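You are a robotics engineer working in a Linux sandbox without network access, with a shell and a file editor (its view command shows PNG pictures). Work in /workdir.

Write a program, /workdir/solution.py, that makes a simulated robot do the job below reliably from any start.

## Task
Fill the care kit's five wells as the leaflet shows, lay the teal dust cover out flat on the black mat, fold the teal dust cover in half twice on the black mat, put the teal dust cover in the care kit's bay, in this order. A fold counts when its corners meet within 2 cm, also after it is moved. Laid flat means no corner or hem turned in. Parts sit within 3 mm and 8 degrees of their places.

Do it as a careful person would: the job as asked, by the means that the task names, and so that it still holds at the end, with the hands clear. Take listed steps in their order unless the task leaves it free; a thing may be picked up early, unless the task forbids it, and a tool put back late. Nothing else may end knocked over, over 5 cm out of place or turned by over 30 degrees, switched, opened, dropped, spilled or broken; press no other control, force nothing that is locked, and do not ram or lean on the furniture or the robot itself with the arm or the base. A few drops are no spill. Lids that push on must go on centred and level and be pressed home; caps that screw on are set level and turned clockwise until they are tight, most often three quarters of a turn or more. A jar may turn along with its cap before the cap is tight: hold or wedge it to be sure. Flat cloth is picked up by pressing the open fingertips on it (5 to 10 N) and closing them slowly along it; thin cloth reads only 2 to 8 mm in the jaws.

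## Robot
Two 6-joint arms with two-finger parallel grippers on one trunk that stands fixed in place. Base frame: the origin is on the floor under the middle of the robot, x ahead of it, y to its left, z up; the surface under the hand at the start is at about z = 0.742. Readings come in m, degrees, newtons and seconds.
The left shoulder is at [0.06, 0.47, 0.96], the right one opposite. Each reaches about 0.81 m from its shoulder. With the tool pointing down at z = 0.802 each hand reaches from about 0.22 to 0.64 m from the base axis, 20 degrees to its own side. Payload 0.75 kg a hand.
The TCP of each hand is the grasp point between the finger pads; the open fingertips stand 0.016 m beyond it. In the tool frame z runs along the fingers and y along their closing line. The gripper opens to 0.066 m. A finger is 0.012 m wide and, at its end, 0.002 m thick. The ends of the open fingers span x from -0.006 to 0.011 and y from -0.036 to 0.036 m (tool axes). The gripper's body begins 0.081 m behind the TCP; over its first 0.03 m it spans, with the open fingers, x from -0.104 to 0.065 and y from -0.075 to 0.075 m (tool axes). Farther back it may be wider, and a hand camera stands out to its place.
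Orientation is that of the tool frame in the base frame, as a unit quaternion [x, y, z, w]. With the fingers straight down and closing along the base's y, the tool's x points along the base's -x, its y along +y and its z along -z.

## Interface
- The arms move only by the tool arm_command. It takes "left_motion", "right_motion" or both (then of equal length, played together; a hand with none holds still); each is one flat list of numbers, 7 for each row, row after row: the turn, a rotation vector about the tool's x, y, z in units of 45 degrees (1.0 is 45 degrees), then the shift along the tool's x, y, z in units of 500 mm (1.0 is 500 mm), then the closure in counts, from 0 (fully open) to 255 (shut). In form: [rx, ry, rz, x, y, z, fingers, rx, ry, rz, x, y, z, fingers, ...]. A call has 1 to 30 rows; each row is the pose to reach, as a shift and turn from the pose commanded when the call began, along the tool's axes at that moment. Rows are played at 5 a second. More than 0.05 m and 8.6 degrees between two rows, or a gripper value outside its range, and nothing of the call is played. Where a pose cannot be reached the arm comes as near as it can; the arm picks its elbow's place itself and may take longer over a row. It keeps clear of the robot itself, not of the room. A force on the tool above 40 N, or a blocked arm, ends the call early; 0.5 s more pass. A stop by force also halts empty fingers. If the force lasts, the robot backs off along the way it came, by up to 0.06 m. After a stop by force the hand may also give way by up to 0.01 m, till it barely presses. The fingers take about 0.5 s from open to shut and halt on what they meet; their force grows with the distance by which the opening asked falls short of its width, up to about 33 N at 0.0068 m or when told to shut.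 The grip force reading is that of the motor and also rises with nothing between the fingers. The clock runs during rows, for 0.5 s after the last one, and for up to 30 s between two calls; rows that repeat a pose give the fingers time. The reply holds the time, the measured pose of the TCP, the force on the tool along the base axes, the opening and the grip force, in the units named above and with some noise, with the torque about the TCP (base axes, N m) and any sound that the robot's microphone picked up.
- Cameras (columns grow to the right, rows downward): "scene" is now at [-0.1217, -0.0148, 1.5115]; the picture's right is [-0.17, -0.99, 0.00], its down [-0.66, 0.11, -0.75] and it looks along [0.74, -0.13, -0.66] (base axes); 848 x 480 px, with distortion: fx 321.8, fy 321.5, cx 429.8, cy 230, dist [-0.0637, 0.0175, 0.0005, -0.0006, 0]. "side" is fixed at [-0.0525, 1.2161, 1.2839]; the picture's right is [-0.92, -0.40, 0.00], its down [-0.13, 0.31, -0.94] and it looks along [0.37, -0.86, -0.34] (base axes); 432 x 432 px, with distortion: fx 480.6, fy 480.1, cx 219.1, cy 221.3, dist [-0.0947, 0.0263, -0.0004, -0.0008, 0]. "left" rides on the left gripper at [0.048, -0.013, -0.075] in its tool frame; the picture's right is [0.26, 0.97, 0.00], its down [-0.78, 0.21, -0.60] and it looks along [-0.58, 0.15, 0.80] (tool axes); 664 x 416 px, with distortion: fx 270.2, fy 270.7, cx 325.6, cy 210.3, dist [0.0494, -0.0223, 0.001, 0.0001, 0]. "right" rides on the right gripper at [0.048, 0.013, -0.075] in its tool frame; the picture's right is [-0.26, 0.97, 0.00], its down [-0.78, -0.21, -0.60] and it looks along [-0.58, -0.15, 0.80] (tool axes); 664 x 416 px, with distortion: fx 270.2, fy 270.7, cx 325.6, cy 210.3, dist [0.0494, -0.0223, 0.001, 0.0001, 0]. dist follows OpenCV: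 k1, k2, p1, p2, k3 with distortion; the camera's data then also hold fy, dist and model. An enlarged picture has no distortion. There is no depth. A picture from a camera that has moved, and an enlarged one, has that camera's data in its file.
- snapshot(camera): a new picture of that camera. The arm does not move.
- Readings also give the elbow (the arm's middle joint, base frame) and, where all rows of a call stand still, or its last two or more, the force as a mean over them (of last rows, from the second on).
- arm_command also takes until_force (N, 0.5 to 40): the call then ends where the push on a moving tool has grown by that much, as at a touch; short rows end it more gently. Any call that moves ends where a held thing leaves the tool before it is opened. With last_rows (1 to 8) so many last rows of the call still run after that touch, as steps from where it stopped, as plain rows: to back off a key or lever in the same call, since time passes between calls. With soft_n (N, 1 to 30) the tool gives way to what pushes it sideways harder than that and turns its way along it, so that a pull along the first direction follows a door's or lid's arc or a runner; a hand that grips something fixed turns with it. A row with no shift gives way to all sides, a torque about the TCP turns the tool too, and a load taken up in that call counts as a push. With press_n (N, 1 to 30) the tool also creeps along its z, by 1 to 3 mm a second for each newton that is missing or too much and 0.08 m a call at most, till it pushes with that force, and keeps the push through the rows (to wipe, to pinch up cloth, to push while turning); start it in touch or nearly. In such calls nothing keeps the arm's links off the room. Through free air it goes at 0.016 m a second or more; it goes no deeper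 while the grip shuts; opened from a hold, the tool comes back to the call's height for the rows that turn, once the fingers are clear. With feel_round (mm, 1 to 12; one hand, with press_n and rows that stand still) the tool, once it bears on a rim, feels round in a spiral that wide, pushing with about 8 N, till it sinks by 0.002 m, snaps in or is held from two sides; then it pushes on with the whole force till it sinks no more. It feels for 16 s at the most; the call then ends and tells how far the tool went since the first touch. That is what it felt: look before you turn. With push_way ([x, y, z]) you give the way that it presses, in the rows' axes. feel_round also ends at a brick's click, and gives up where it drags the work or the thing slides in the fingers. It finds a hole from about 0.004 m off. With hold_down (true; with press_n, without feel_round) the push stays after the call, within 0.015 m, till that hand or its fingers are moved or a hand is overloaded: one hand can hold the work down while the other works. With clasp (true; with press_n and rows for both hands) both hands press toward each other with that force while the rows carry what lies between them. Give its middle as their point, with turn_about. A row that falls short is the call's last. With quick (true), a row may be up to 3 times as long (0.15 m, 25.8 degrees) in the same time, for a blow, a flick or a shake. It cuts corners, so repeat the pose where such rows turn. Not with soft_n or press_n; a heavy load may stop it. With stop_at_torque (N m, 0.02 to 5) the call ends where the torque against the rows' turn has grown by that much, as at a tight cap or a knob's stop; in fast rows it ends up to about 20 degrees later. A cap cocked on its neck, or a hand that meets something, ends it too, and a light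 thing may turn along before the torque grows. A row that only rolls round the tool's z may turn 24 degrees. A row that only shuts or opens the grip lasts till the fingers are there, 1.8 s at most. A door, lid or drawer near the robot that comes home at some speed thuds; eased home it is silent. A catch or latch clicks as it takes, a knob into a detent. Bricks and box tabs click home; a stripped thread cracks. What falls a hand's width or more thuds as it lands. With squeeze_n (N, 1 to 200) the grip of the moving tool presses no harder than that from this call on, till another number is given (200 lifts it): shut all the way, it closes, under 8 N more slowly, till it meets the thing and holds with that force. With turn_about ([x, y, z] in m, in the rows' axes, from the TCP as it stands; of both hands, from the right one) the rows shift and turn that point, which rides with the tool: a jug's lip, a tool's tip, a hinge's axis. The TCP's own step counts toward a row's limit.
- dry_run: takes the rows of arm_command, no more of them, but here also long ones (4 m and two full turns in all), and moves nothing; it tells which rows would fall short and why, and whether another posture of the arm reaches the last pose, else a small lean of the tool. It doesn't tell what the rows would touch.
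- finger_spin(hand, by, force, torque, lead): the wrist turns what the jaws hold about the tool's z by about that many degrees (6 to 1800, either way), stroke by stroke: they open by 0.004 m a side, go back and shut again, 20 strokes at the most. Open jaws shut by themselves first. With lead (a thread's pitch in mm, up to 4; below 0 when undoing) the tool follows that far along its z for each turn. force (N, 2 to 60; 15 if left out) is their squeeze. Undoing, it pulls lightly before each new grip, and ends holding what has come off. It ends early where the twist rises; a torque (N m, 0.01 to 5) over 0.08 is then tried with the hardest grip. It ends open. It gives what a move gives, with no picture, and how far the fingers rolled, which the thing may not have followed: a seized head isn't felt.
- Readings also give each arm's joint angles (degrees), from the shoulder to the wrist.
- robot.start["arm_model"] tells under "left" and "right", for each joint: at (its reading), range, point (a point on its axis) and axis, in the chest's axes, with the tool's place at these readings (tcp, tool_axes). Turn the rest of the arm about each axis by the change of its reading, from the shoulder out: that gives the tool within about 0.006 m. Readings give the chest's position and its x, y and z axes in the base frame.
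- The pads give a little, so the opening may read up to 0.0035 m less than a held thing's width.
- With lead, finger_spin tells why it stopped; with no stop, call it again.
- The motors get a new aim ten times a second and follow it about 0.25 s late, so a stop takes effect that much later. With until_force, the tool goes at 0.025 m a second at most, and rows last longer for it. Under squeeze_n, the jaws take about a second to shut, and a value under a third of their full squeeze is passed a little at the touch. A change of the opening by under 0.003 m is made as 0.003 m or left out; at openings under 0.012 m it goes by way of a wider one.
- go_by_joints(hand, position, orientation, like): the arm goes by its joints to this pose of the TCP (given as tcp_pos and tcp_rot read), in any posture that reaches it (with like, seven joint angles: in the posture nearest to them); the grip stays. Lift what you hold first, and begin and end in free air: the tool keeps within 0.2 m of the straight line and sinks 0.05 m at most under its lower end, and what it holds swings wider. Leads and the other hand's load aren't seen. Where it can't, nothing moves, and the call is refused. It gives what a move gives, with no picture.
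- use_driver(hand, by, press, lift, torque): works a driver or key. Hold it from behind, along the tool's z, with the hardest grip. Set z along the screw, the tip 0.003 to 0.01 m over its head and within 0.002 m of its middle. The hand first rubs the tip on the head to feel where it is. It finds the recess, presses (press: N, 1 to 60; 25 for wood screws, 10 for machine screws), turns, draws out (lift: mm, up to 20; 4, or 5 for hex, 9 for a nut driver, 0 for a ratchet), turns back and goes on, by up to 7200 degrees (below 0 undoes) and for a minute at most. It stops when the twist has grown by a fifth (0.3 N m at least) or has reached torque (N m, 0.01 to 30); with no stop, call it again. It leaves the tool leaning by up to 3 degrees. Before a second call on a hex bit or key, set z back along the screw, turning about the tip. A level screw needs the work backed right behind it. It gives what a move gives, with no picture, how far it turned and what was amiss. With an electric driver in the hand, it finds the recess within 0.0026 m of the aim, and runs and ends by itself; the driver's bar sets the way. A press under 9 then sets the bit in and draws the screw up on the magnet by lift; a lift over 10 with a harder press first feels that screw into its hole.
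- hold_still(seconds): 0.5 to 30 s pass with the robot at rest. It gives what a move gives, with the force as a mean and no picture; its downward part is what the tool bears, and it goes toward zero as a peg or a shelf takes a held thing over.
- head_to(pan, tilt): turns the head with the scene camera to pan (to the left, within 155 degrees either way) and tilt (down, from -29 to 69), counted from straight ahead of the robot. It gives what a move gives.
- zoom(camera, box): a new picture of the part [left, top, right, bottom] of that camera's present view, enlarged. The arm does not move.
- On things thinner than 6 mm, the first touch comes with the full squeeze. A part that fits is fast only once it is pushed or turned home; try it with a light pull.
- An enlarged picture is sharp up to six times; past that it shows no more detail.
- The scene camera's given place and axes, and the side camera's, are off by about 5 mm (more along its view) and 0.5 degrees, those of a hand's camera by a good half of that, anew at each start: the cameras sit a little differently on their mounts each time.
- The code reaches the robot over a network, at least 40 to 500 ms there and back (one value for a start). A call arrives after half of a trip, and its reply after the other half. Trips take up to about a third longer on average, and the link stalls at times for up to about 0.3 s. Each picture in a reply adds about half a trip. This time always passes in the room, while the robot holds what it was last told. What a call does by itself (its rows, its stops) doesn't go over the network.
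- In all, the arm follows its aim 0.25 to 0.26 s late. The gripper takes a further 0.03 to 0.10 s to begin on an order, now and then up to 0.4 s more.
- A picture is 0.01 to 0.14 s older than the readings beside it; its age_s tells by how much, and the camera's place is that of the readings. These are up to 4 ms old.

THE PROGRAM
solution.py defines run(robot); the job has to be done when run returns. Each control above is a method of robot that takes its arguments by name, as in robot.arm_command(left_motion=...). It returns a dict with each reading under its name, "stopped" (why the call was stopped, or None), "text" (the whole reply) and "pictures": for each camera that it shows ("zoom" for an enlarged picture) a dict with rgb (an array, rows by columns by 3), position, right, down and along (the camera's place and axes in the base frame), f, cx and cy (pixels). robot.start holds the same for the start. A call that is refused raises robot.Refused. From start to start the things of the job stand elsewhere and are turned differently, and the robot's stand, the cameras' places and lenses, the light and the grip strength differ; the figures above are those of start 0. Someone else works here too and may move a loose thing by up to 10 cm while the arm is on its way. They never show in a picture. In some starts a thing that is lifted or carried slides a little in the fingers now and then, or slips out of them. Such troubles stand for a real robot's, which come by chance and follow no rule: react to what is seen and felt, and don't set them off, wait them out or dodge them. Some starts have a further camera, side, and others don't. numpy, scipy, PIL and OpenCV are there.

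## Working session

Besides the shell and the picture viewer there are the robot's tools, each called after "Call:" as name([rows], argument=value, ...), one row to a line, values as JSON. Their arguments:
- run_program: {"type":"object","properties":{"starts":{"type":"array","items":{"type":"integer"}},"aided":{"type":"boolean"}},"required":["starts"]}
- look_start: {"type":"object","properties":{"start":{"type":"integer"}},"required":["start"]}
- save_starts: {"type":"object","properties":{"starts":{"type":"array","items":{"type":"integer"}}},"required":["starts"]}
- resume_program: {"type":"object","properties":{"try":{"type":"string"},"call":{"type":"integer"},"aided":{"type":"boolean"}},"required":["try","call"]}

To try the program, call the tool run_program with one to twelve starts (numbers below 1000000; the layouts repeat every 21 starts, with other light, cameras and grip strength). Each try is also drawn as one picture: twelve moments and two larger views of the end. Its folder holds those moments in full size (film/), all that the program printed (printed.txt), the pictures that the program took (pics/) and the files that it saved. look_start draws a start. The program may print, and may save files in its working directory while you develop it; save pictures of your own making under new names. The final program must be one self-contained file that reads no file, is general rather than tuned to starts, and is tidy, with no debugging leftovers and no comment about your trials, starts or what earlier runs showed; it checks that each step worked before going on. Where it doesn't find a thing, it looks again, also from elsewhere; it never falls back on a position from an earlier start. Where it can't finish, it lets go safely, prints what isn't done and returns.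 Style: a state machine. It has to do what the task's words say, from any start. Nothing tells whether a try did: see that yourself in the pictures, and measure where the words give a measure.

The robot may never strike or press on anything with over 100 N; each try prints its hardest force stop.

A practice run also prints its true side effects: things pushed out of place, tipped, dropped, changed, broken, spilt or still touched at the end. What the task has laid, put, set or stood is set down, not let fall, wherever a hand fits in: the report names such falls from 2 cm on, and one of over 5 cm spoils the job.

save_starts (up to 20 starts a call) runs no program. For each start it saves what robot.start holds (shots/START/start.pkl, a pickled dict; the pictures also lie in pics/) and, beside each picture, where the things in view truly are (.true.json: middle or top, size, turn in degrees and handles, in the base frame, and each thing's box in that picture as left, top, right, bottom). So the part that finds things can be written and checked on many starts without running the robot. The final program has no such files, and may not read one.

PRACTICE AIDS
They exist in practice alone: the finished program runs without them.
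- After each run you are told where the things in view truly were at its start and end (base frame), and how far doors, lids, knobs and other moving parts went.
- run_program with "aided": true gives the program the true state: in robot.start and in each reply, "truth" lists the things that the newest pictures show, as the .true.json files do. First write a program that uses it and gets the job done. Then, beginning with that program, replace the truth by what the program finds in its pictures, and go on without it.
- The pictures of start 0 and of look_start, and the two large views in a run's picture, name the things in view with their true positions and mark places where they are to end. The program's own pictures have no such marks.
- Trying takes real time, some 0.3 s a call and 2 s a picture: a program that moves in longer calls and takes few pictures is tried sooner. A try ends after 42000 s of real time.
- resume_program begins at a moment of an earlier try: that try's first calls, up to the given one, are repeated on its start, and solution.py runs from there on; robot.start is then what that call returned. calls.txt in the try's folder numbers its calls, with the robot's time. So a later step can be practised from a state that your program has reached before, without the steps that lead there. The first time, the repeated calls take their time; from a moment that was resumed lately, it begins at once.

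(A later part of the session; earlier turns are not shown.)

```bash
cd /workdir/dev; cat p1_base.py p2_arm.py
```

```text
"""Packs a care kit with two arms: five containers into their wells, then the dust cover, spread and folded, into the bay."""
import collections
import copy
import itertools
import math

import cv2
import numpy as np
from scipy import ndimage
from scipy.optimize import least_squares, minimize
from scipy.spatial.transform import Rotation

HANDS = ("left", "right")
SIDE = {"left": 1.0, "right": -1.0}
OTHER = {"left": "right", "right": "left"}
UP = np.array([0.0, 0.0, 1.0])

MAT_Z = 0.742
TABLE_Z = MAT_Z - 0.002
MAT_HALF = np.array([0.2, 0.25])
FULL_OPENING = 0.066
TIP = np.array([0.003, 0.0, 0.016])  # middle of the fingers' ends, in the tool frame


class Trouble(Exception):
    """A step did not work."""


# ---------------------------------------------------------------- geometry

def unit(v):
    v = np.asarray(v, float)
    return v / np.maximum(np.linalg.norm(v, axis=-1, keepdims=True), 1e-12)


def length(v):
    return np.linalg.norm(v, axis=-1)


def rot(vector):
    return cv2.Rodrigues(np.asarray(vector, float))[0]


def rotvec(matrix):
    return Rotation.from_matrix(matrix).as_rotvec()


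def cross(a, b):
    return a[..., [1, 2, 0]] * b[..., [2, 0, 1]] - a[..., [2, 0, 1]] * b[..., [1, 2, 0]]


def at(xy, z):
    """Points of the plane, set at height z."""
    xy = np.asarray(xy, float)[..., :2]
    return np.concatenate([xy, np.broadcast_to(np.asarray(z, float)[..., None], xy.shape[:-1] + (1,))], -1)


def heading(v):
    return math.degrees(math.atan2(v[1], v[0]))


def way(degrees):
    return np.array([math.cos(math.radians(degrees)), math.sin(math.radians(degrees))])


def wrap(degrees, period=360.0):
    return (degrees + period / 2) % period - period / 2


def normal_of(v):
    """The plane vector turned a quarter turn to the left."""
    v = np.asarray(v, float)
    return np.stack([-v[..., 1], v[..., 0]], -1)


def attitude(azimuth, tilt=0.0, bank=0.0):
    """Tool axes: fingers down, swung by tilt toward the azimuth and by bank to its left; jaws close across it."""
    a, t, b = np.radians([azimuth, tilt, bank])
    return rot([0, 0, a]) @ rot([b, 0, 0]) @ rot([0, -t, 0]) @ np.diag([-1.0, 1.0, -1.0])


class Camera:
    """One picture, with its lens and pose."""

    def __init__(self, picture):
        self.rgb = picture["rgb"]
        self.pos = np.array(picture["position"], float)
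        u, _, v = np.linalg.svd(np.array([picture["right"], picture["down"], picture["along"]], float).T)
        self.axes = u @ v
        self.focal = np.array([picture["f"], picture.get("fy", picture["f"])], float)
        self.centre = np.array([picture["cx"], picture["cy"]], float)
        self.lens = np.array(picture.get("dist", np.zeros(5)), float)
        self.size = np.array(self.rgb.shape[1::-1])

    def placed(self, axes, pos):
        other = copy.copy(self)
        other.axes, other.pos = axes, pos
        return other

    def _distort(self, x, y):
        k1, k2, p1, p2, k3 = self.lens
        r2 = np.minimum(x * x + y * y, 3.0)
        gain = 1 + r2 * (k1 + r2 * (k2 + r2 * k3))
        return x * gain + 2 * p1 * x * y + p2 * (r2 + 2 * x * x), y * gain + p1 * (r2 + 2 * y * y) + 2 * p2 * x * y

    def pixel(self, points):
        local = (np.asarray(points, float) - self.pos) @ self.axes
        depth = np.maximum(local[..., 2], 1e-3)
        return np.stack(self._distort(local[..., 0] / depth, local[..., 1] / depth), -1) * self.focal + self.centre

    def local_ray(self, pixels):
        seen = (np.asarray(pixels, float) - self.centre) / self.focal
        x, y = seen[..., 0], seen[..., 1]
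        for _ in range(6):
            dx, dy = self._distort(x, y)
            x, y = x + seen[..., 0] - dx, y + seen[..., 1] - dy
        return unit(np.stack([x, y, np.ones_like(x)], -1))

    def ray(self, pixels):
        return self.local_ray(pixels) @ self.axes.T

    def ground(self, pixels, z):
        ray = self.ray(pixels)
        return self.pos + ray * ((z - self.pos[2]) / ray[..., 2])[..., None]

    def shows(self, points, margin=0.0):
        pixels = self.pixel(points)
        ahead = (np.asarray(points) - self.pos) @ self.axes[:, 2] > 0.02
        return ahead & (pixels >= margin).all(-1) & (pixels <= self.size - 1 - margin).all(-1)

    def light(self):
        """The picture in linear light."""
        return (self.rgb.astype(np.float32) / 255) ** 2.2


def sample(image, pixels, outside=np.nan, order=1):
    return ndimage.map_coordinates(image, [pixels[..., 1], pixels[..., 0]], order=order, cval=outside, output=float)


class Grid:
    """A raster over the table: rows run along x, columns along y."""

    def __init__(self, low, high, cell):
        self.low, self.cell = np.asarray(low, float), cell
        self.shape = tuple(np.ceil((np.asarray(high) - self.low) / cell).astype(int))
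        self.xy = self.place(np.stack(np.indices(self.shape), -1))

    def place(self, index):
        return self.low + np.asarray(index, float) * self.cell

    def index(self, xy):
        return (np.asarray(xy, float)[..., :2] - self.low) / self.cell

    def read(self, image, xy, outside=0.0, order=0):
        return sample(image, np.atleast_2d(self.index(xy))[..., ::-1], outside, order)

    def view(self, camera, z, image=None):
        """The camera's picture (or an image of its size), laid onto the plane at height z."""
        pixels = camera.pixel(at(self.xy, z)).astype(np.float32)
        return cv2.remap(camera.rgb if image is None else image, pixels[..., 0], pixels[..., 1], cv2.INTER_LINEAR)

    def fill(self, polygon):
        mask = np.zeros(self.shape, np.uint8)
        cv2.fillPoly(mask, [np.round(self.index(polygon)[:, ::-1] * 16).astype(np.int32)], 1, shift=4)
        return mask > 0


# ---------------------------------------------------------------- arms

JOINTS = [0, 1, 3, 4, 5, 6]
WRIST_BACK = 0.2  # from the TCP back to the wrist
ELBOW_STRAIGHT = math.radians(11)


class Arm:
    """Kinematics of one arm, as its motors read it and as it truly stands.

    The fit holds: six joint offsets, a turn and a shift of the arm's foot, a turn and a shift of the
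    hand camera on its mount, and the flex of elbow and wrist under the arm's weight.
    """

    FIT_MEAN = np.r_[np.zeros(18), -0.001, -0.002]
    FIT_SPREAD = np.r_[[0.02, 0.01, 0.01, 0.06, 0.02, 0.02], [0.008] * 3, [0.008] * 3, [0.004] * 3, [0.002] * 3,
                       0.0005, 0.001]

    def __init__(self, name, start):
        model, chest = start["arm_model"][name], np.array(start["chest position"], float)
        frame = np.array(start["chest axes"], float).T
        self.name = name
        self.zero = np.radians(np.array(model["at"], float)[JOINTS])
        self.limits = np.radians(np.array(model["range"], float)[JOINTS])
        self.points = np.array(model["point"], float)[JOINTS] @ frame.T + chest
        self.axes = unit(np.array(model["axis"], float)[JOINTS]) @ frame.T
        self.tcp = frame @ model["tcp"] + chest
        self.tool = Rotation.from_matrix(frame @ np.array(model["tool_axes"], float).T).as_matrix()
        self.shoulder = self.points[1]
        self.fit = self.FIT_MEAN.copy()
        self.grip = 0.0
        self.read(start)
        self.aim, self.adrift = self.q.copy(), True

    def read(self, reply):
        rough = np.radians(np.array(reply[self.name + "_joint angles"], float)[JOINTS])
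        self.read_pos = np.array(reply[self.name + "_tcp_pos"], float)
        pos, axes, points, ways = self.chain(rough)
        shift = self.jacobian(pos, points, ways)[:3]
        self.q = rough + shift.T @ np.linalg.solve(shift @ shift.T + 1e-3 * np.eye(3), self.read_pos - pos)
        self.read_axes = self.chain(self.q)[1]
        self.opening = reply[self.name + "_width"]
        self.force = np.array(reply[self.name + "_wrist_force"], float)

    def chain(self, q):
        """Tool pose, joint places and joint axes for the joint angles q."""
        turn, shift = np.eye(3), np.zeros(3)
        points, ways = np.empty((6, 3)), np.empty((6, 3))
        for j in range(6):
            points[j], ways[j] = turn @ self.points[j] + shift, turn @ self.axes[j]
            turn = turn @ rot(self.axes[j] * (q[j] - self.zero[j]))
            shift = points[j] - turn @ self.points[j]
        return turn @ self.tcp + shift, turn @ self.tool, points, ways

    @staticmethod
    def jacobian(pos, points, ways):
        return np.vstack([cross(ways, pos - points).T, ways.T])

    @staticmethod
    def load(pos, points, ways):
        """Rough torque of the arm's own weight on each joint."""
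        middles = np.array([points[1] + points[2], points[2] + points[4], points[4] + pos]) / 2
        carried = np.array([[1, 1, 1], [1, 1, 1], [0, 1, 1], [0, 0, 1], [0, 0, 1], [0, 0, 1]]) * [7.8, 7.8, 8.8]
        lever = carried @ middles - carried.sum(1)[:, None] * points
        return lever[:, 0] * ways[:, 1] - lever[:, 1] * ways[:, 0]

    def true_chain(self, q, fit=None):
        fit = self.fit if fit is None else fit
        pos, _, points, ways = self.chain(q)
        flex = self.load(pos, points, ways) * [0, 0, fit[18], 0, fit[19], 0]
        pos, axes, points, ways = self.chain(q + fit[:6] + flex)
        turn = rot(fit[6:9])
        shift = self.shoulder + fit[9:12] - turn @ self.shoulder
        return turn @ pos + shift, turn @ axes, points @ turn.T + shift, ways @ turn.T

    @property
    def pose(self):
        return self.true_chain(self.q)[:2]

    @property
    def tip(self):
        pos, axes = self.pose
        return pos + axes @ TIP

    def camera_pose(self, q, mount, fit=None):
        """True pose of the hand camera, whose stated place in the tool frame is mount."""
        fit = self.fit if fit is None else fit
        pos, axes = self.true_chain(q, fit)[:2]
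        return axes @ rot(fit[12:15]) @ mount[0], pos + axes @ (mount[1] + fit[15:18])

    def solve(self, pos, axes, q):
        """Joint readings, near q, at which the tool truly has this pose; None where it is out of reach."""
        q = np.array(q, float)
        for _ in range(25):
            now, now_axes, points, ways = self.true_chain(q)
            error = np.r_[pos - now, cv2.Rodrigues(axes @ now_axes.T)[0].ravel()]
            if abs(error).max() < 5e-5:
                free = (q > self.limits[:, 0] + 0.05).all() and (q < self.limits[:, 1] - 0.05).all()
                return q if free and q[2] > ELBOW_STRAIGHT + 0.15 else None
            jac = self.jacobian(now, points, ways)
            step = np.linalg.solve(jac.T @ jac + 1e-6 * np.eye(6), jac.T @ error)
            q += step * min(1.0, 0.4 / abs(step).max())
        return None

    def stretch(self, pos, axes):
        """Distance from the shoulder to the wrist."""
        return length(pos - WRIST_BACK * axes[..., 2] - self.shoulder)

    def bearing(self, pos):
        return heading(np.asarray(pos)[:2] - self.shoulder[:2])

    def guess(self, pos, axes):
        """Joint angles near the pose, with the elbow up and the forearm not rolled."""
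        side, wrist = SIDE[self.name], pos - WRIST_BACK * axes[:, 2] - self.shoulder
        bearing = heading(wrist)
        half = math.acos(min(length(wrist) / 0.606, 0.99))
        rise = math.atan2(wrist[2], length(wrist[:2]))
        lift, bend = math.pi / 2 - rise - half - ELBOW_STRAIGHT, 2 * half + ELBOW_STRAIGHT
        tilt = math.atan2(axes[:2, 2] @ way(bearing), -axes[2, 2])
        roll = wrap(heading(axes[:2, 1]) - 90 - bearing)
        return np.array([-side * math.radians(bearing), lift, bend, 0.0, math.pi - lift - bend - tilt,
                         side * math.radians(roll)])

    def posture(self, pos, axes):
        """Joint readings for the pose, or None."""
        if not 0.2 < self.stretch(pos, axes) < 0.6:
            return None
        return self.solve(pos, axes, self.guess(pos, axes))

    def play(self, q):
        """How far each joint sags beyond its aim, and how far friction lets it trail."""
        pos, _, points, ways = self.chain(q)
        load = self.load(pos, points, ways)
        sag = np.array([0, 0.18 * load[1], 0.1 * load[2], 0, 0, 0])
        trail = np.array([0.16, 0.35 + 0.1 * abs(load[1]), 0.45, 0.22, 0.25, 0.25])
        return np.radians(sag), np.radians(trail)


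def tip_pose(tip, axes):
    """The tool pose that puts the fingers' ends at tip."""
    return np.asarray(tip, float) - axes @ TIP, axes


def blend(start, goal, share):
    """The pose part of the way between two poses."""
    return start[0] + (goal[0] - start[0]) * share, start[1] @ rot(rotvec(start[1].T @ goal[1]) * share)


def counts(opening):
    return float(np.clip(255 * (1 - opening / FULL_OPENING), 0, 255))


class Rig:
    """The robot's controls, in true coordinates and with the joints' sag and friction made up for."""

    def __init__(self, robot):
        self.robot = robot
        self.arms = {name: Arm(name, robot.start) for name in HANDS}
        self.stopped = None
        self.head_turn, self.head_shift = np.eye(3), np.zeros(3)
        self.head = None

    def __getitem__(self, name):
        return self.arms[name]

    def note(self, reply):
        for arm in self.arms.values():
            arm.read(reply)
        self.stopped = reply["stopped"]
        return reply

    def wait(self, seconds):
        self.note(self.robot.hold_still(seconds=seconds))

    def jump(self, name, q):
        """Goes to a posture by the joints, in free air; after it the arm's aim is known exactly."""
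        arm = self[name]
        aim = q - arm.play(q)[0]
        pos, axes = arm.chain(aim)[:2]
        like = np.insert(np.degrees(aim), 2, 0.0)
        self.note(self.robot.go_by_joints(hand=name, position=pos.tolist(), like=like.tolist(),
                                          orientation=Rotation.from_matrix(axes).as_quat().tolist()))
        arm.aim, arm.adrift = aim, False

    def send(self, tracks, **options):
        """Plays rows of joint aims and a grip, one list for each hand. False if the robot stopped early."""
        rows = {name: [np.r_[self[name].aim, self[name].grip]] for name in tracks}
        for k in range(len(next(iter(tracks.values())))):
            parts = 1
            for name, track in tracks.items():
                before, after = self[name].chain(rows[name][-1]), self[name].chain(track[k])
                turn = math.degrees(length(rotvec(before[1].T @ after[1])))
                parts = max(parts, math.ceil(length(after[0] - before[0]) / 0.048), math.ceil(turn / 8.3))
            for name, track in tracks.items():
                rows[name] += list(np.linspace(rows[name][-1], track[k], parts + 1)[1:])
        total = len(next(iter(rows.values()))) - 1
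        size = math.ceil(total / math.ceil(total / 30))
        for first in range(1, total + 1, size):
            motions = {}
            for name, track in rows.items():
                arm = self[name]
                origin, frame = arm.chain(arm.aim)[:2]
                motions[name + "_motion"] = flat = []
                for row in track[first:first + size]:
                    pos, axes = arm.chain(row)[:2]
                    flat += np.r_[np.degrees(rotvec(frame.T @ axes)) / 45, (pos - origin) @ frame / 0.5, row[6]].tolist()
            self.note(self.robot.arm_command(**motions, **options))
            for name, track in rows.items():
                arm, last = self[name], track[first:first + size][-1]
                arm.aim, arm.grip = last[:6], last[6]
                if self.stopped:
                    arm.aim, arm.adrift = arm.q - arm.play(arm.q)[0], True
            if self.stopped:
                return False
        return True

    def trace(self, paths, speed, spin, begin=None):
        """Joint readings, row by row, that take each hand along its path of poses; the hands keep in step."""
        postures = {name: [begin[name] if begin else self[name].q] for name in paths}
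        now = {name: self[name].true_chain(postures[name][0])[:2] for name in paths}
        legs = len(next(iter(paths.values())))
        spans = []
        for leg in range(legs):
            span = 1e-6
            for name, path in paths.items():
                start, goal = path[leg - 1] if leg else now[name], path[leg]
                span = max(span, length(goal[0] - start[0]) / speed,
                           math.degrees(length(rotvec(start[1].T @ goal[1]))) / spin)
            spans.append(span)
        times = np.r_[0, np.cumsum(spans)]
        for moment in np.linspace(0, times[-1], max(1, math.ceil(times[-1] / 0.2)) + 1)[1:]:
            leg = min(int(np.searchsorted(times, moment)) - 1, legs - 1)
            for name, path in paths.items():
                pose = blend(path[leg - 1] if leg else now[name], path[leg], (moment - times[leg]) / spans[leg])
                q = self[name].solve(*pose, postures[name][-1])
                if q is None:
                    raise Trouble(f"the {name} hand cannot reach {np.round(pose[0], 3)}")
                postures[name].append(q)
        return postures

    def aims(self, name, postures, opening=None):
        """Rows that lead each joint by as much as it will trail."""
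        arm, rows = self[name], []
        grips = np.linspace(arm.grip, arm.grip if opening is None else counts(opening), len(postures))[1:]
        for before, q, closure in zip(postures, postures[1:], grips):
            sag, trail = arm.play(q)
            rows.append(np.r_[q - sag + trail * np.clip((q - before) / 0.0008, -1, 1), closure])
        return rows

    def move(self, paths, speed=0.18, spin=36.0, opening=None, **options):
        """Takes hands along straight legs through the given true poses. False if the robot stopped early."""
        return self.follow(self.trace(paths, speed, spin), opening, **options)

    def follow(self, postures, opening=None, **options):
        openings = opening if isinstance(opening, dict) else dict.fromkeys(postures, opening)
        return self.send({name: self.aims(name, track, openings[name]) for name, track in postures.items()}, **options)

    def settle(self, goals, within=0.0008, tries=4):
        """Works off what is left between the hands and their goals, in free air."""
        for _ in range(tries):
            tracks = {}
            for name, goal in goals.items():
                arm = self[name]
                q = arm.solve(*goal, arm.q)
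                if q is None or (length(arm.pose[0] - goal[0]) < within and abs(q - arm.q).max() < 0.012):
                    continue
                sag, trail = arm.play(arm.q)
                error = q - arm.q
                lead = (arm.aim + sag - arm.q) * np.sign(error)
                lead = np.where(lead > 0.5 * trail, np.minimum(lead, 2 * trail), 0.85 * trail)
                aim = np.where(abs(error) > 0.0006, q - sag + lead * np.sign(error), arm.aim)
                tracks[name] = [np.r_[aim, arm.grip]]
            if not tracks or not self.send(tracks):
                return

    def jaws(self, names, opening, rows=1, **options):
        """Changes the opening over so many rows while the arms hold their aims."""
        tracks = {name: [np.r_[self[name].aim, closure]
                         for closure in np.linspace(self[name].grip, counts(opening), rows + 1)[1:]] for name in names}
        return self.send(tracks, **options)

    def turn_head(self, pan, tilt):
        self.note(self.robot.head_to(pan=pan, tilt=tilt))
        self.wait(0.5)

    def _true_camera(self, name, picture):
        camera = Camera(picture)
        if name == "scene":
            return camera.placed(camera.axes @ self.head_turn, camera.pos + camera.axes @ self.head_shift)
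        arm = self[name]
        camera.mount = arm.read_axes.T @ camera.axes, (camera.pos - arm.read_pos) @ arm.read_axes
        camera.q, camera.opening = arm.q, arm.opening
        camera.axes, camera.pos = arm.camera_pose(arm.q, camera.mount)
        return camera

    def look(self, name):
        camera = self._true_camera(name, self.robot.snapshot(camera=name)["pictures"][name])
        if name == "scene":
            self.head = camera
        return camera

    def enlarge(self, points, margin=6):
        """An enlarged picture from the head camera that holds all these points."""
        pixels = self.head.pixel(points)
        low = np.clip(pixels.min(0) - margin, 0, self.head.size - 21)
        high = np.clip(pixels.max(0) + margin, low + 20, self.head.size - 1)
        reply = self.robot.zoom(camera="scene", box=[int(v) for v in (*low, *high)])
        return self._true_camera("scene", reply["pictures"]["zoom"])
```

```bash
cd /workdir/dev; cat p3_survey.py p4_plan.py p6_cloth.py
```

```text
# ---------------------------------------------------------------- the mat, and calibration against it

class Mat:
    """The black mat: its middle and turn fix the frame in which all else is measured."""

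    def __init__(self, centre, turn):
        self.centre, self.turn = np.array(centre, float), turn
        self.axes = np.array([way(turn), way(turn + 90)])

    def place(self, local):
        return self.centre + np.asarray(local, float) @ self.axes

    def local(self, xy):
        return (np.asarray(xy, float)[..., :2] - self.centre) @ self.axes.T

    def outline(self, grow=0.0):
        return self.place((MAT_HALF + grow) * [[-1, -1], [1, -1], [1, 1], [-1, 1]])

    def rim(self, step=0.012):
        """Points along the straight parts of the edges, and the outward way at each."""
        points, outward = [], []
        for axis, sign in itertools.product((0, 1), (-1, 1)):
            reach = MAT_HALF[1 - axis] - 0.025
            for along in np.arange(-reach, reach, step):
                points.append(np.roll([sign * MAT_HALF[axis], along], axis))
                outward.append(np.roll([sign, 0], axis))
        return at(self.place(points), MAT_Z), at(np.array(outward) @ self.axes, 0.0)


def finger_shade(camera, margin=0.004):
    """Mask of the pixels of a hand camera's picture that its own fingers may cover."""
    arm_axes = camera.axes @ camera.mount[0].T
    arm_pos = camera.pos - arm_axes @ camera.mount[1]
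    mask = np.zeros(camera.rgb.shape[:2], np.uint8)
    for side in (-1, 1):
        for near, far in zip(np.linspace(0.016 + margin, -0.055, 9), np.linspace(0.016 + margin, -0.055, 9)[1:]):
            corners = [[0.003 + sx * (0.006 + margin + 0.25 * (0.016 - z)),
                        side * (camera.opening / 2 + (0.003 + margin + 0.45 * (0.016 - z) if outer else -margin)), z]
                       for z in (near, far) for sx in (-1, 1) for outer in (0, 1)]
            pixels = np.clip(camera.pixel(arm_pos + np.array(corners) @ arm_axes.T), -2000, 2000)
            cv2.fillConvexPoly(mask, cv2.convexHull(pixels.astype(np.int32)), 1)
    return mask > 0


def brightness(camera):
    """The picture's brightness, as a share of the table's; pixels behind the fingers are NaN."""
    value = cv2.GaussianBlur(camera.light().mean(2), (0, 0), 0.6)
    if hasattr(camera, "mount"):
        value[finger_shade(camera)] = np.nan
    return value / np.nanpercentile(value, 95)


def find_rim(camera, value, points, outward, reach):
    """Where the step from dark mat to light table lies near each rim point: (point numbers, pixels)."""
    pixels = camera.pixel(points)
    across = unit(normal_of(camera.pixel(points + 0.001 * cross(outward, UP)) - pixels))
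    across *= np.sign(((camera.pixel(points + 0.001 * outward) - pixels) * across).sum(1))[:, None]
    steps = np.arange(-reach - 3, reach + 3.01, 0.5)
    profiles = sample(value, pixels[:, None] + steps[:, None] * across[:, None])
    inside, outside = profiles[:, :-12], profiles[:, 12:]
    with np.errstate(invalid="ignore"):
        rise = np.where((inside < 0.3) & (outside > 0.4) & (outside > 3 * inside), outside - inside, 0.0)
    numbers, found = [], []
    for i in np.flatnonzero((rise.max(1) > 0) & camera.shows(points, -reach)):
        k = int(np.argmax(rise[i] > 0.8 * rise[i].max()))
        k += int(np.argmax(rise[i, k:k + 6]))
        part = profiles[i, k:k + 13]
        if np.isnan(part).any():
            continue
        middle = (part[0] + part[-1]) / 2
        j = int(np.argmax(part > middle))
        numbers.append(i)
        found.append(pixels[i] + across[i] * (steps[k + j - 1] + 0.5 * (middle - part[j - 1]) / (part[j] - part[j - 1])))
    return np.array(numbers, int), np.array(found).reshape(-1, 2)


def rim_misfit(axes, pos, points, outward, rays):
    """Angles by which the rays, given in the camera's axes, miss the mat's edges."""
    faces_camera = ((pos - points) * outward).sum(1) > 0
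    edge = points - np.outer(faces_camera, UP) * (MAT_Z - TABLE_Z)
    return (unit(cross(edge - pos, cross(outward, UP))) * (rays @ axes.T)).sum(1)


def find_mat(camera):
    """The dark rectangle of the mat's size with light table all round it, or None."""
    grid = Grid([0.1, -0.9], [1.0, 0.9], 0.004)
    plan = grid.view(camera, MAT_Z, camera.light().mean(2))
    plan = np.clip(plan / np.percentile(plan, 90), 0, 1)
    best = 0.3, None
    for turn in range(-24, 25, 2):
        probe, patch = Mat([0, 0], turn), Grid([-0.3, -0.34], [0.302, 0.342], grid.cell)
        inner = patch.fill(probe.outline(-0.004)) & ~patch.fill(probe.outline(-0.03))
        outer = patch.fill(probe.outline(0.016)) & ~patch.fill(probe.outline(0.004))
        score = cv2.filter2D(plan, -1, (outer / outer.sum() - inner / inner.sum()).astype(np.float32),
                             borderType=cv2.BORDER_CONSTANT)
        if score.max() > best[0]:
            best = score.max(), Mat(grid.place(np.unravel_index(score.argmax(), score.shape)), turn)
    return best[1]


def fit_head(camera, mat):
    """Height, pitch and roll of the head camera and the mat's place, from the mat's edges: (camera, mat) or None."""
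    def state(x):
        return camera.placed(rot([x[0], x[1], 0]) @ camera.axes, camera.pos + x[2] * UP), Mat(x[3:5], x[5])

    def misfit(x):
        seen, guess = state(x)
        points, outward = guess.rim(0.005)
        return rim_misfit(seen.axes, seen.pos, points[numbers], outward[numbers], rays) * camera.focal[0]

    value, x = brightness(camera), np.r_[0, 0, 0, mat.centre, mat.turn]
    for reach, scale in ((30, 3.0), (8, 1.0), (3, 0.3)):
        seen, guess = state(x)
        numbers, pixels = find_rim(seen, value, *guess.rim(0.005), reach)
        if len(numbers) < 180:
            return None
        rays = camera.local_ray(pixels)
        result = least_squares(misfit, x, loss="cauchy", f_scale=scale, x_scale=[0.01] * 5 + [1])
        x = result.x
    return state(x) if np.median(abs(result.fun)) < 0.4 and abs(x[2]) < 0.03 else None


def lookouts(arm, mat, count, seed):
    """Varied poses over the mat from which the hand camera sees much of its rim, in a short order."""
    random, points = np.random.default_rng(seed), mat.rim(0.03)[0]
    mount = np.array([[0.26, 0.97, 0], [-0.78, 0.21, -0.6], [-0.58, 0.15, 0.8]]).T
    mount = mount * np.outer([1, SIDE[arm.name], 1], [SIDE[arm.name], 1, 1])
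    options = []
    while len(options) < 12 * count:
        pos = np.array([random.uniform(0.24, 0.46), mat.centre[1] + random.uniform(-0.3, 0.3), random.uniform(0.92, 1.1)])
        axes = attitude(arm.bearing(pos), random.uniform(-12, 35), random.uniform(-22, 22))
        axes = axes @ rot(UP * math.radians(random.uniform(-70, 70)))
        local = (points - pos - axes @ [0.048, 0, -0.075]) @ axes @ mount
        seen = (abs(local[:, 0]) < 1.1 * local[:, 2]) & (local[:, 1] > -0.72 * local[:, 2]) & (local[:, 1] < 0.3 * local[:, 2])
        if seen.mean() > 0.25 and 0.3 < arm.stretch(pos, axes) < 0.585 and SIDE[arm.name] * pos[1] > -0.1:
            q = arm.posture(pos, axes)
            if q is not None:
                options.append((q, (pos, axes)))
    spread = np.array([q for q, _ in options])
    spread = (spread - spread.mean(0)) / spread.std(0)
    chosen = [int(length(spread).argmax())]
    while len(chosen) < count:
        chosen.append(int(length(spread[:, None] - spread[chosen]).min(1).argmax()))
    tour, q = [], arm.q
    while chosen:
        nearest = min(chosen, key=lambda i: abs(options[i][0] - q).max())
        chosen.remove(nearest)
        q = options[nearest][0]
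        tour.append(options[nearest])
    return tour


def fit_arm(arm, mat, cameras):
    """Sets the arm's fit so that the mat's edges fall right in all these pictures; returns the misfit in pixels."""
    points, outward = mat.rim()
    values = [brightness(camera) for camera in cameras]

    def misfit(fit):
        parts = [rim_misfit(*arm.camera_pose(camera.q, camera.mount, fit), points[numbers], outward[numbers], rays)
                 * camera.focal[0] for camera, numbers, rays in sights]
        return np.concatenate(parts)

    def weighted(fit):
        miss = misfit(fit)
        robust = np.sign(miss) * scale * np.sqrt(np.log1p((miss / scale) ** 2))
        return np.r_[robust, 0.5 * scale * (fit - arm.FIT_MEAN) / arm.FIT_SPREAD]

    fit = arm.FIT_MEAN.copy()
    for reach, scale in ((40, 8.0), (20, 3.0), (8, 1.0), (3, 0.4)):
        sights = []
        for camera, value in zip(cameras, values):
            numbers, pixels = find_rim(camera.placed(*arm.camera_pose(camera.q, camera.mount, fit)), value,
                                       points, outward, reach)
            sights.append((camera, numbers, camera.local_ray(pixels)))
        if sum(len(numbers) for _, numbers, _ in sights) < 20 * len(cameras):
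            return math.inf
        fit = least_squares(weighted, fit, x_scale=arm.FIT_SPREAD, max_nfev=10, ftol=1e-4).x
    arm.fit = fit
    return float(np.percentile(abs(misfit(fit)), 75))


# ---------------------------------------------------------------- keeping clear of things

def box_points(low, high, step=0.025):
    """Points on the faces of a box."""
    axes = [np.linspace(a, b, max(2, round((b - a) / step) + 1)) for a, b in zip(low, high)]
    points = np.stack(np.meshgrid(*axes), -1).reshape(-1, 3)
    return points[(np.isclose(points, low) | np.isclose(points, high)).any(1)]


HAND_BOXES = np.array([[[-0.104, -0.075, -0.13], [0.065, 0.075, -0.081]],  # gripper body
                       [[0.034, -0.028, -0.09], [0.063, 0.028, -0.06]],  # hand camera
                       [[-0.04, -0.04, -0.24], [0.04, 0.04, -0.13]]])  # wrist
BODY_POINTS = np.vstack([box_points(*box) for box in HAND_BOXES])


def finger_points(opening):
    depth = np.array([0.0, 0.008, 0.018, 0.03, 0.045, 0.06, 0.08])
    return np.vstack([np.c_[TIP[0] + sx * (0.006 + 0.2 * depth),
                            sy * (opening / 2 + outer * (0.003 + 0.4 * depth)), TIP[2] - depth]
                      for sx in (-1, 0, 1) for sy in (-1, 1) for outer in (0, 1)])


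class Block:
    """Something that stands on the table: a rounded rectangle in plan, up to a height."""

    def __init__(self, centre, top, radius=0.0, half=(0.0, 0.0), turn=0.0):
        self.centre, self.top, self.radius, self.half = np.array(centre[:2], float), top, radius, np.array(half, float)
        self.axes = np.array([way(turn), way(turn + 90)])

    def aside(self, xy):
        """Distance in plan."""
        return length(np.maximum(abs((xy[..., :2] - self.centre) @ self.axes.T) - self.half, 0)) - self.radius

    def gap(self, points):
        aside, above = self.aside(points), points[..., 2] - self.top
        return np.hypot(np.maximum(aside, 0), np.maximum(above, 0)) + np.minimum(np.maximum(aside, above), 0)


def least_gap(blocks, points):
    return min((float(block.gap(points).min()) for block in blocks), default=1.0)


def hand_gap(pose, opening, blocks):
    """The least distance from the hand to the blocks, and from all of it but the fingers to the mat."""
    body = pose[0] + BODY_POINTS @ pose[1].T
    fingers = pose[0] + finger_points(opening) @ pose[1].T
    return min(body[:, 2].min() - MAT_Z, least_gap(blocks, np.vstack([body, fingers])))


def forearm_gap(arm, q, blocks):
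    points = arm.true_chain(q)[2]
    line = np.linspace(points[2], points[4], 8)
    return min(line[:, 2].min() - MAT_Z, least_gap(blocks, line)) - 0.045


def between_hands(first, second, opening=0.03):
    """The least distance between two hands."""
    if length(first[0] - second[0]) > 0.55:
        return 0.1
    gaps = []
    for one, two in ((first, second), (second, first)):
        local = (one[0] + np.vstack([BODY_POINTS, finger_points(opening)]) @ one[1].T - two[0]) @ two[1]
        for low, high in HAND_BOXES:
            gaps.append(length(np.maximum(np.maximum(low - local, local - high), 0)).min())
    return min(min(gaps), length(first[0] - second[0]) - opening - 0.02)


def leaned(arm, tip, axes, stretch=0.575):
    """The pose with the fingers' ends at tip, its axes swung away from the shoulder just enough to reach there."""
    pivot = at(-normal_of(way(arm.bearing(tip))), 0.0)
    poses = [tip_pose(tip, rot(pivot * math.radians(swing)) @ axes) for swing in range(0, 112, 2)]
    stretches = np.array([arm.stretch(*pose) for pose in poses])
    return poses[int(np.argmax(stretches <= max(stretch, stretches.min())))]


def lifted(arm, pose, z):
    """The pose, raised to at least this height of the fingers' ends."""
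    tip = pose[0] + pose[1] @ TIP
    return leaned(arm, at(tip, z), pose[1], max(0.585, arm.stretch(*pose))) if tip[2] < z else pose


def travel(rig, goals, blocks, opening=None, floor=0.9):
    """Takes empty hands up, across and down to their goal poses."""
    for name in goals:
        arm = rig[name]
        if arm.adrift:
            rig.move({name: [lifted(arm, arm.pose, floor)]})
            rig.jump(name, arm.q)
    best = None
    for height in (floor, floor + 0.07, floor + 0.15):
        try:
            rise = rig.trace({name: [lifted(rig[name], rig[name].pose, height)] for name in goals}, 0.2, 38)
            above = {name: rig[name].posture(*lifted(rig[name], goal, height)) for name, goal in goals.items()}
            if any(q is None for q in above.values()):
                continue
            descent = rig.trace({name: [goal] for name, goal in goals.items()}, 0.18, 38, above)
        except Trouble:
            continue
        rows = 1 + int(max(np.max(abs(above[name] - rise[name][-1]) / np.radians([4.5, 5, 7, 8, 8, 8])) for name in goals))
        across = {name: np.linspace(rise[name][-1], above[name], rows + 1) for name in goals}
        gap = 1.0
        for k in range(0, rows + 1, 2):
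            poses = {name: rig[name].true_chain(across[name][k] if name in goals else rig[name].q)[:2] for name in HANDS}
            gap = min([gap, between_hands(*poses.values())] + [hand_gap(poses[name], 0.05, blocks) for name in goals])
        if best is None or gap > best[0]:
            best = gap, {name: rise[name][:-1] + list(across[name]) + descent[name][1:] for name in goals}
        if gap > 0.025:
            break
    if best is None or best[0] < 0.005:
        raise Trouble("there is no clear way for the hand")
    if not rig.follow(best[1], opening):
        raise Trouble(f"the hand was stopped on its way: {rig.stopped}")


# ---------------------------------------------------------------- seeing the cloth

CLOTH = np.array([0.30, 0.42])  # along x and y, once it is laid out
CLOTH_Z = MAT_Z + 0.0012

Tip = collections.namedtuple("Tip", "point inward angle clutter")


def teal(camera):
    """Mask of the cloth's colour."""
    red, green, blue = cv2.split(cv2.GaussianBlur(camera.rgb.astype(np.float32), (0, 0), 0.8))
    cyan = np.minimum(green, blue)
    return (cyan - red > 0.24 * cyan + 4) & (abs(green - blue) < 0.55 * (np.maximum(green, blue) - red))


def dark_lines(camera, mask):
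    """The thin shadows that hems and folds throw on the cloth below them, from 0 to 1."""
    value = cv2.GaussianBlur(np.log(camera.rgb[..., 1:].astype(np.float32).mean(2) + 3), (0, 0), 1.0)
    xx, yy, xy = (cv2.Sobel(value, -1, dx, dy, ksize=3) / 4 for dx, dy in ((2, 0), (0, 2), (1, 1)))
    ridge = (xx + yy) / 2 + np.hypot((xx - yy) / 2, xy)
    within = cv2.erode(mask.astype(np.uint8), np.ones((5, 5), np.uint8)) > 0
    grain = max(float(np.median(ridge[within])), 0.002) if within.any() else 1.0
    return cv2.dilate(np.clip(ridge / (3 * grain) - 1, 0, 1) * within, np.ones((3, 3), np.uint8))


class Outline:
    """The cloth's silhouette and the lines within it, laid onto the mat's plane."""

    def __init__(self, camera, contour, z):
        self.cut_off = bool(((contour < 2) | (contour > camera.size - 3)).any())
        points = camera.ground(ndimage.gaussian_filter1d(contour, 1.0, axis=0, mode="wrap"), z)[:, :2]
        if cv2.contourArea(points.astype(np.float32), True) < 0:
            points = points[::-1]
        closed = np.vstack([points, points[:1]])
        run = np.r_[0, np.cumsum(length(np.diff(closed, axis=0)))]
        marks = np.arange(0, run[-1], 0.001)
        self.points = np.c_[np.interp(marks, run, closed[:, 0]), np.interp(marks, run, closed[:, 1])]
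        self.area = cv2.contourArea(points.astype(np.float32))
        self.grid = Grid(points.min(0) - 0.06, points.max(0) + 0.06, 0.001)
        self.mask = self.grid.fill(points)
        self.centre = self.grid.xy[self.mask].mean(0)
        self.depth = self.grid.cell * (ndimage.distance_transform_edt(self.mask) - ndimage.distance_transform_edt(~self.mask))
        seen = cv2.fillPoly(np.zeros(camera.rgb.shape[:2], np.uint8), [contour.astype(np.int32)], 1)
        self.lines = self.grid.view(camera, z, dark_lines(camera, seen))
        self.tips = self.find_tips()

    def inside(self, xy):
        """How far inside the silhouette these points lie; below zero outside."""
        return self.grid.read(self.depth, xy, -0.06, 1)

    def find_tips(self):
        """The places where the silhouette comes to a point."""
        def opening_angle(reach):
            ahead, behind = (np.roll(self.points, k, 0) - self.points for k in (-reach, reach))
            angle = np.arctan2((normal_of(ahead) * behind).sum(1), (ahead * behind).sum(1)) % (2 * np.pi)
            return np.degrees(angle), unit(unit(ahead) + unit(behind))

        wide, inward = opening_angle(25)
        angle = 0.6 * wide + 0.4 * opening_angle(8)[0]
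        tips = []
        for i in np.flatnonzero((angle == ndimage.minimum_filter1d(angle, 51, mode="wrap")) & (angle < 150)):
            near = self.mask & (length(self.grid.xy - self.points[i]) < 0.035)
            tips.append(Tip(self.points[i], inward[i], angle[i], float(self.lines[near].mean()) if near.any() else 1.0))
        return tips

    def hem_between(self, start, end):
        """The likeliest hem from one point to another: the share of it that shows, and its length."""
        along, offsets = np.linspace(start, end, int(length(end - start) / 0.004)), np.arange(-0.06, 0.0601, 0.002)
        step = length(along[1] - along[0])
        places = along[:, None] + offsets[:, None] * normal_of(unit(end - start))
        shows = np.maximum(self.grid.read(self.lines, places, 0.0, 1), abs(self.inside(places)) < 0.003)
        moves = np.arange(-2, 3)
        detour = 2 * (np.hypot(1, moves * 0.002 / step) - 1)
        cost, origins = abs(offsets) * 1000, []
        for row in shows[1:]:
            options = np.array([np.roll(np.r_[cost, [1e3] * 2], move)[:-2] for move in moves]) + detour[:, None]
            origins.append(moves[options.argmin(0)])
            cost = options.min(0) + 1 - row
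        path = [int(np.argmin(cost + abs(offsets) * 1000))]
        for origin in reversed(origins):
            path.append(path[-1] - origin[path[-1]])
        path = np.array(path[::-1])
        rise = np.diff(ndimage.gaussian_filter1d(offsets[path], 2, mode="nearest"))
        return float(shows[np.arange(len(path)), path].mean()), float(np.hypot(step, rise).sum())

    def long_hems(self):
        """Pairs of tips that look like the ends of a long hem, as (doubt, left tip, right tip), best first."""
        found = []
        for one, two in itertools.combinations([tip for tip in self.tips if tip.angle < 135], 2):
            if CLOTH[1] - 0.09 < length(one.point - two.point) < CLOTH[1] + 0.025:
                share, span = self.hem_between(one.point, two.point)
                ends = sum(2 * tip.clutter + max(0.0, tip.angle - 100) / 100 for tip in (one, two))
                far_side = (one.point[0] + two.point[0]) / 2 > self.centre[0] + 0.02
                doubt = 4 * (1 - share) + 20 * max(0.0, abs(span - CLOTH[1] + 0.005) - 0.01) + ends + 0.3 * far_side
                found.append((doubt, *sorted((one, two), key=lambda tip: -tip.point[1])))
        return sorted(found, key=lambda hem: hem[0])

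    def box(self):
        """Corners of the tightest rectangle: near left, far left, far right, near right."""
        corners = cv2.boxPoints(cv2.minAreaRect(self.points.astype(np.float32))).astype(float)
        return corners[[np.argmax(corners @ way(direction)) for direction in (135, 45, -45, -135)]]

    def corners(self):
        """The silhouette's outermost points toward the corners of its box."""
        box = self.box()
        outward = unit(box - np.roll(box, 1, 0)) + unit(box - np.roll(box, -1, 0))
        return self.points[np.argmax(self.points @ outward.T, 0)]

    def tip_at(self, point):
        near = self.grid.xy[self.mask & (length(self.grid.xy - point) < 0.035)]
        return Tip(point, unit(near.mean(0) - point), 360 * len(near) * self.grid.cell ** 2 / (math.pi * 0.035 ** 2), 0.0)

    def bite(self, spot, jaw_way, widest):
        """Middle and opening of jaws that close through the spot: astride the cloth, or else across its nearer edge."""
        steps, direction = np.arange(-0.06, 0.0601, 0.001), way(jaw_way)
        lines = spot + steps[:, None, None] * direction + np.array([[-0.006], [0.0], [0.006]]) * normal_of(direction)
        free = (self.inside(lines) < 0).all(1)
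        low, high = max(steps[free & (steps < 0)], default=-0.06), min(steps[free & (steps > 0)], default=0.06)
        if high - low < 0.052:
            return spot + direction * (low + high) / 2, min(high - low + 0.018, 0.064)
        edge, sign = (low, 1) if -low < high else (high, -1)
        return spot + direction * (edge + sign * (widest / 2 - 0.007)), widest


def find_cloth(camera, z=CLOTH_Z):
    mask = cv2.morphologyEx(teal(camera).astype(np.uint8), cv2.MORPH_OPEN, np.ones((2, 2), np.uint8))
    mask = cv2.morphologyEx(mask, cv2.MORPH_CLOSE, np.ones((3, 3), np.uint8))
    contours = [c[:, 0].astype(float) for c in cv2.findContours(mask, cv2.RETR_EXTERNAL, cv2.CHAIN_APPROX_NONE)[0]
                if len(c) > 20]
    contours = [c for c in contours if (camera.ray(c)[:, 2] < -0.2).all() and camera.ground(c, z)[:, 0].min() < 0.8]
    if not contours:
        return None
    outline = Outline(camera, max(contours, key=lambda c: cv2.contourArea(c.astype(np.float32))), z)
    return outline if outline.area > 0.003 else None
```

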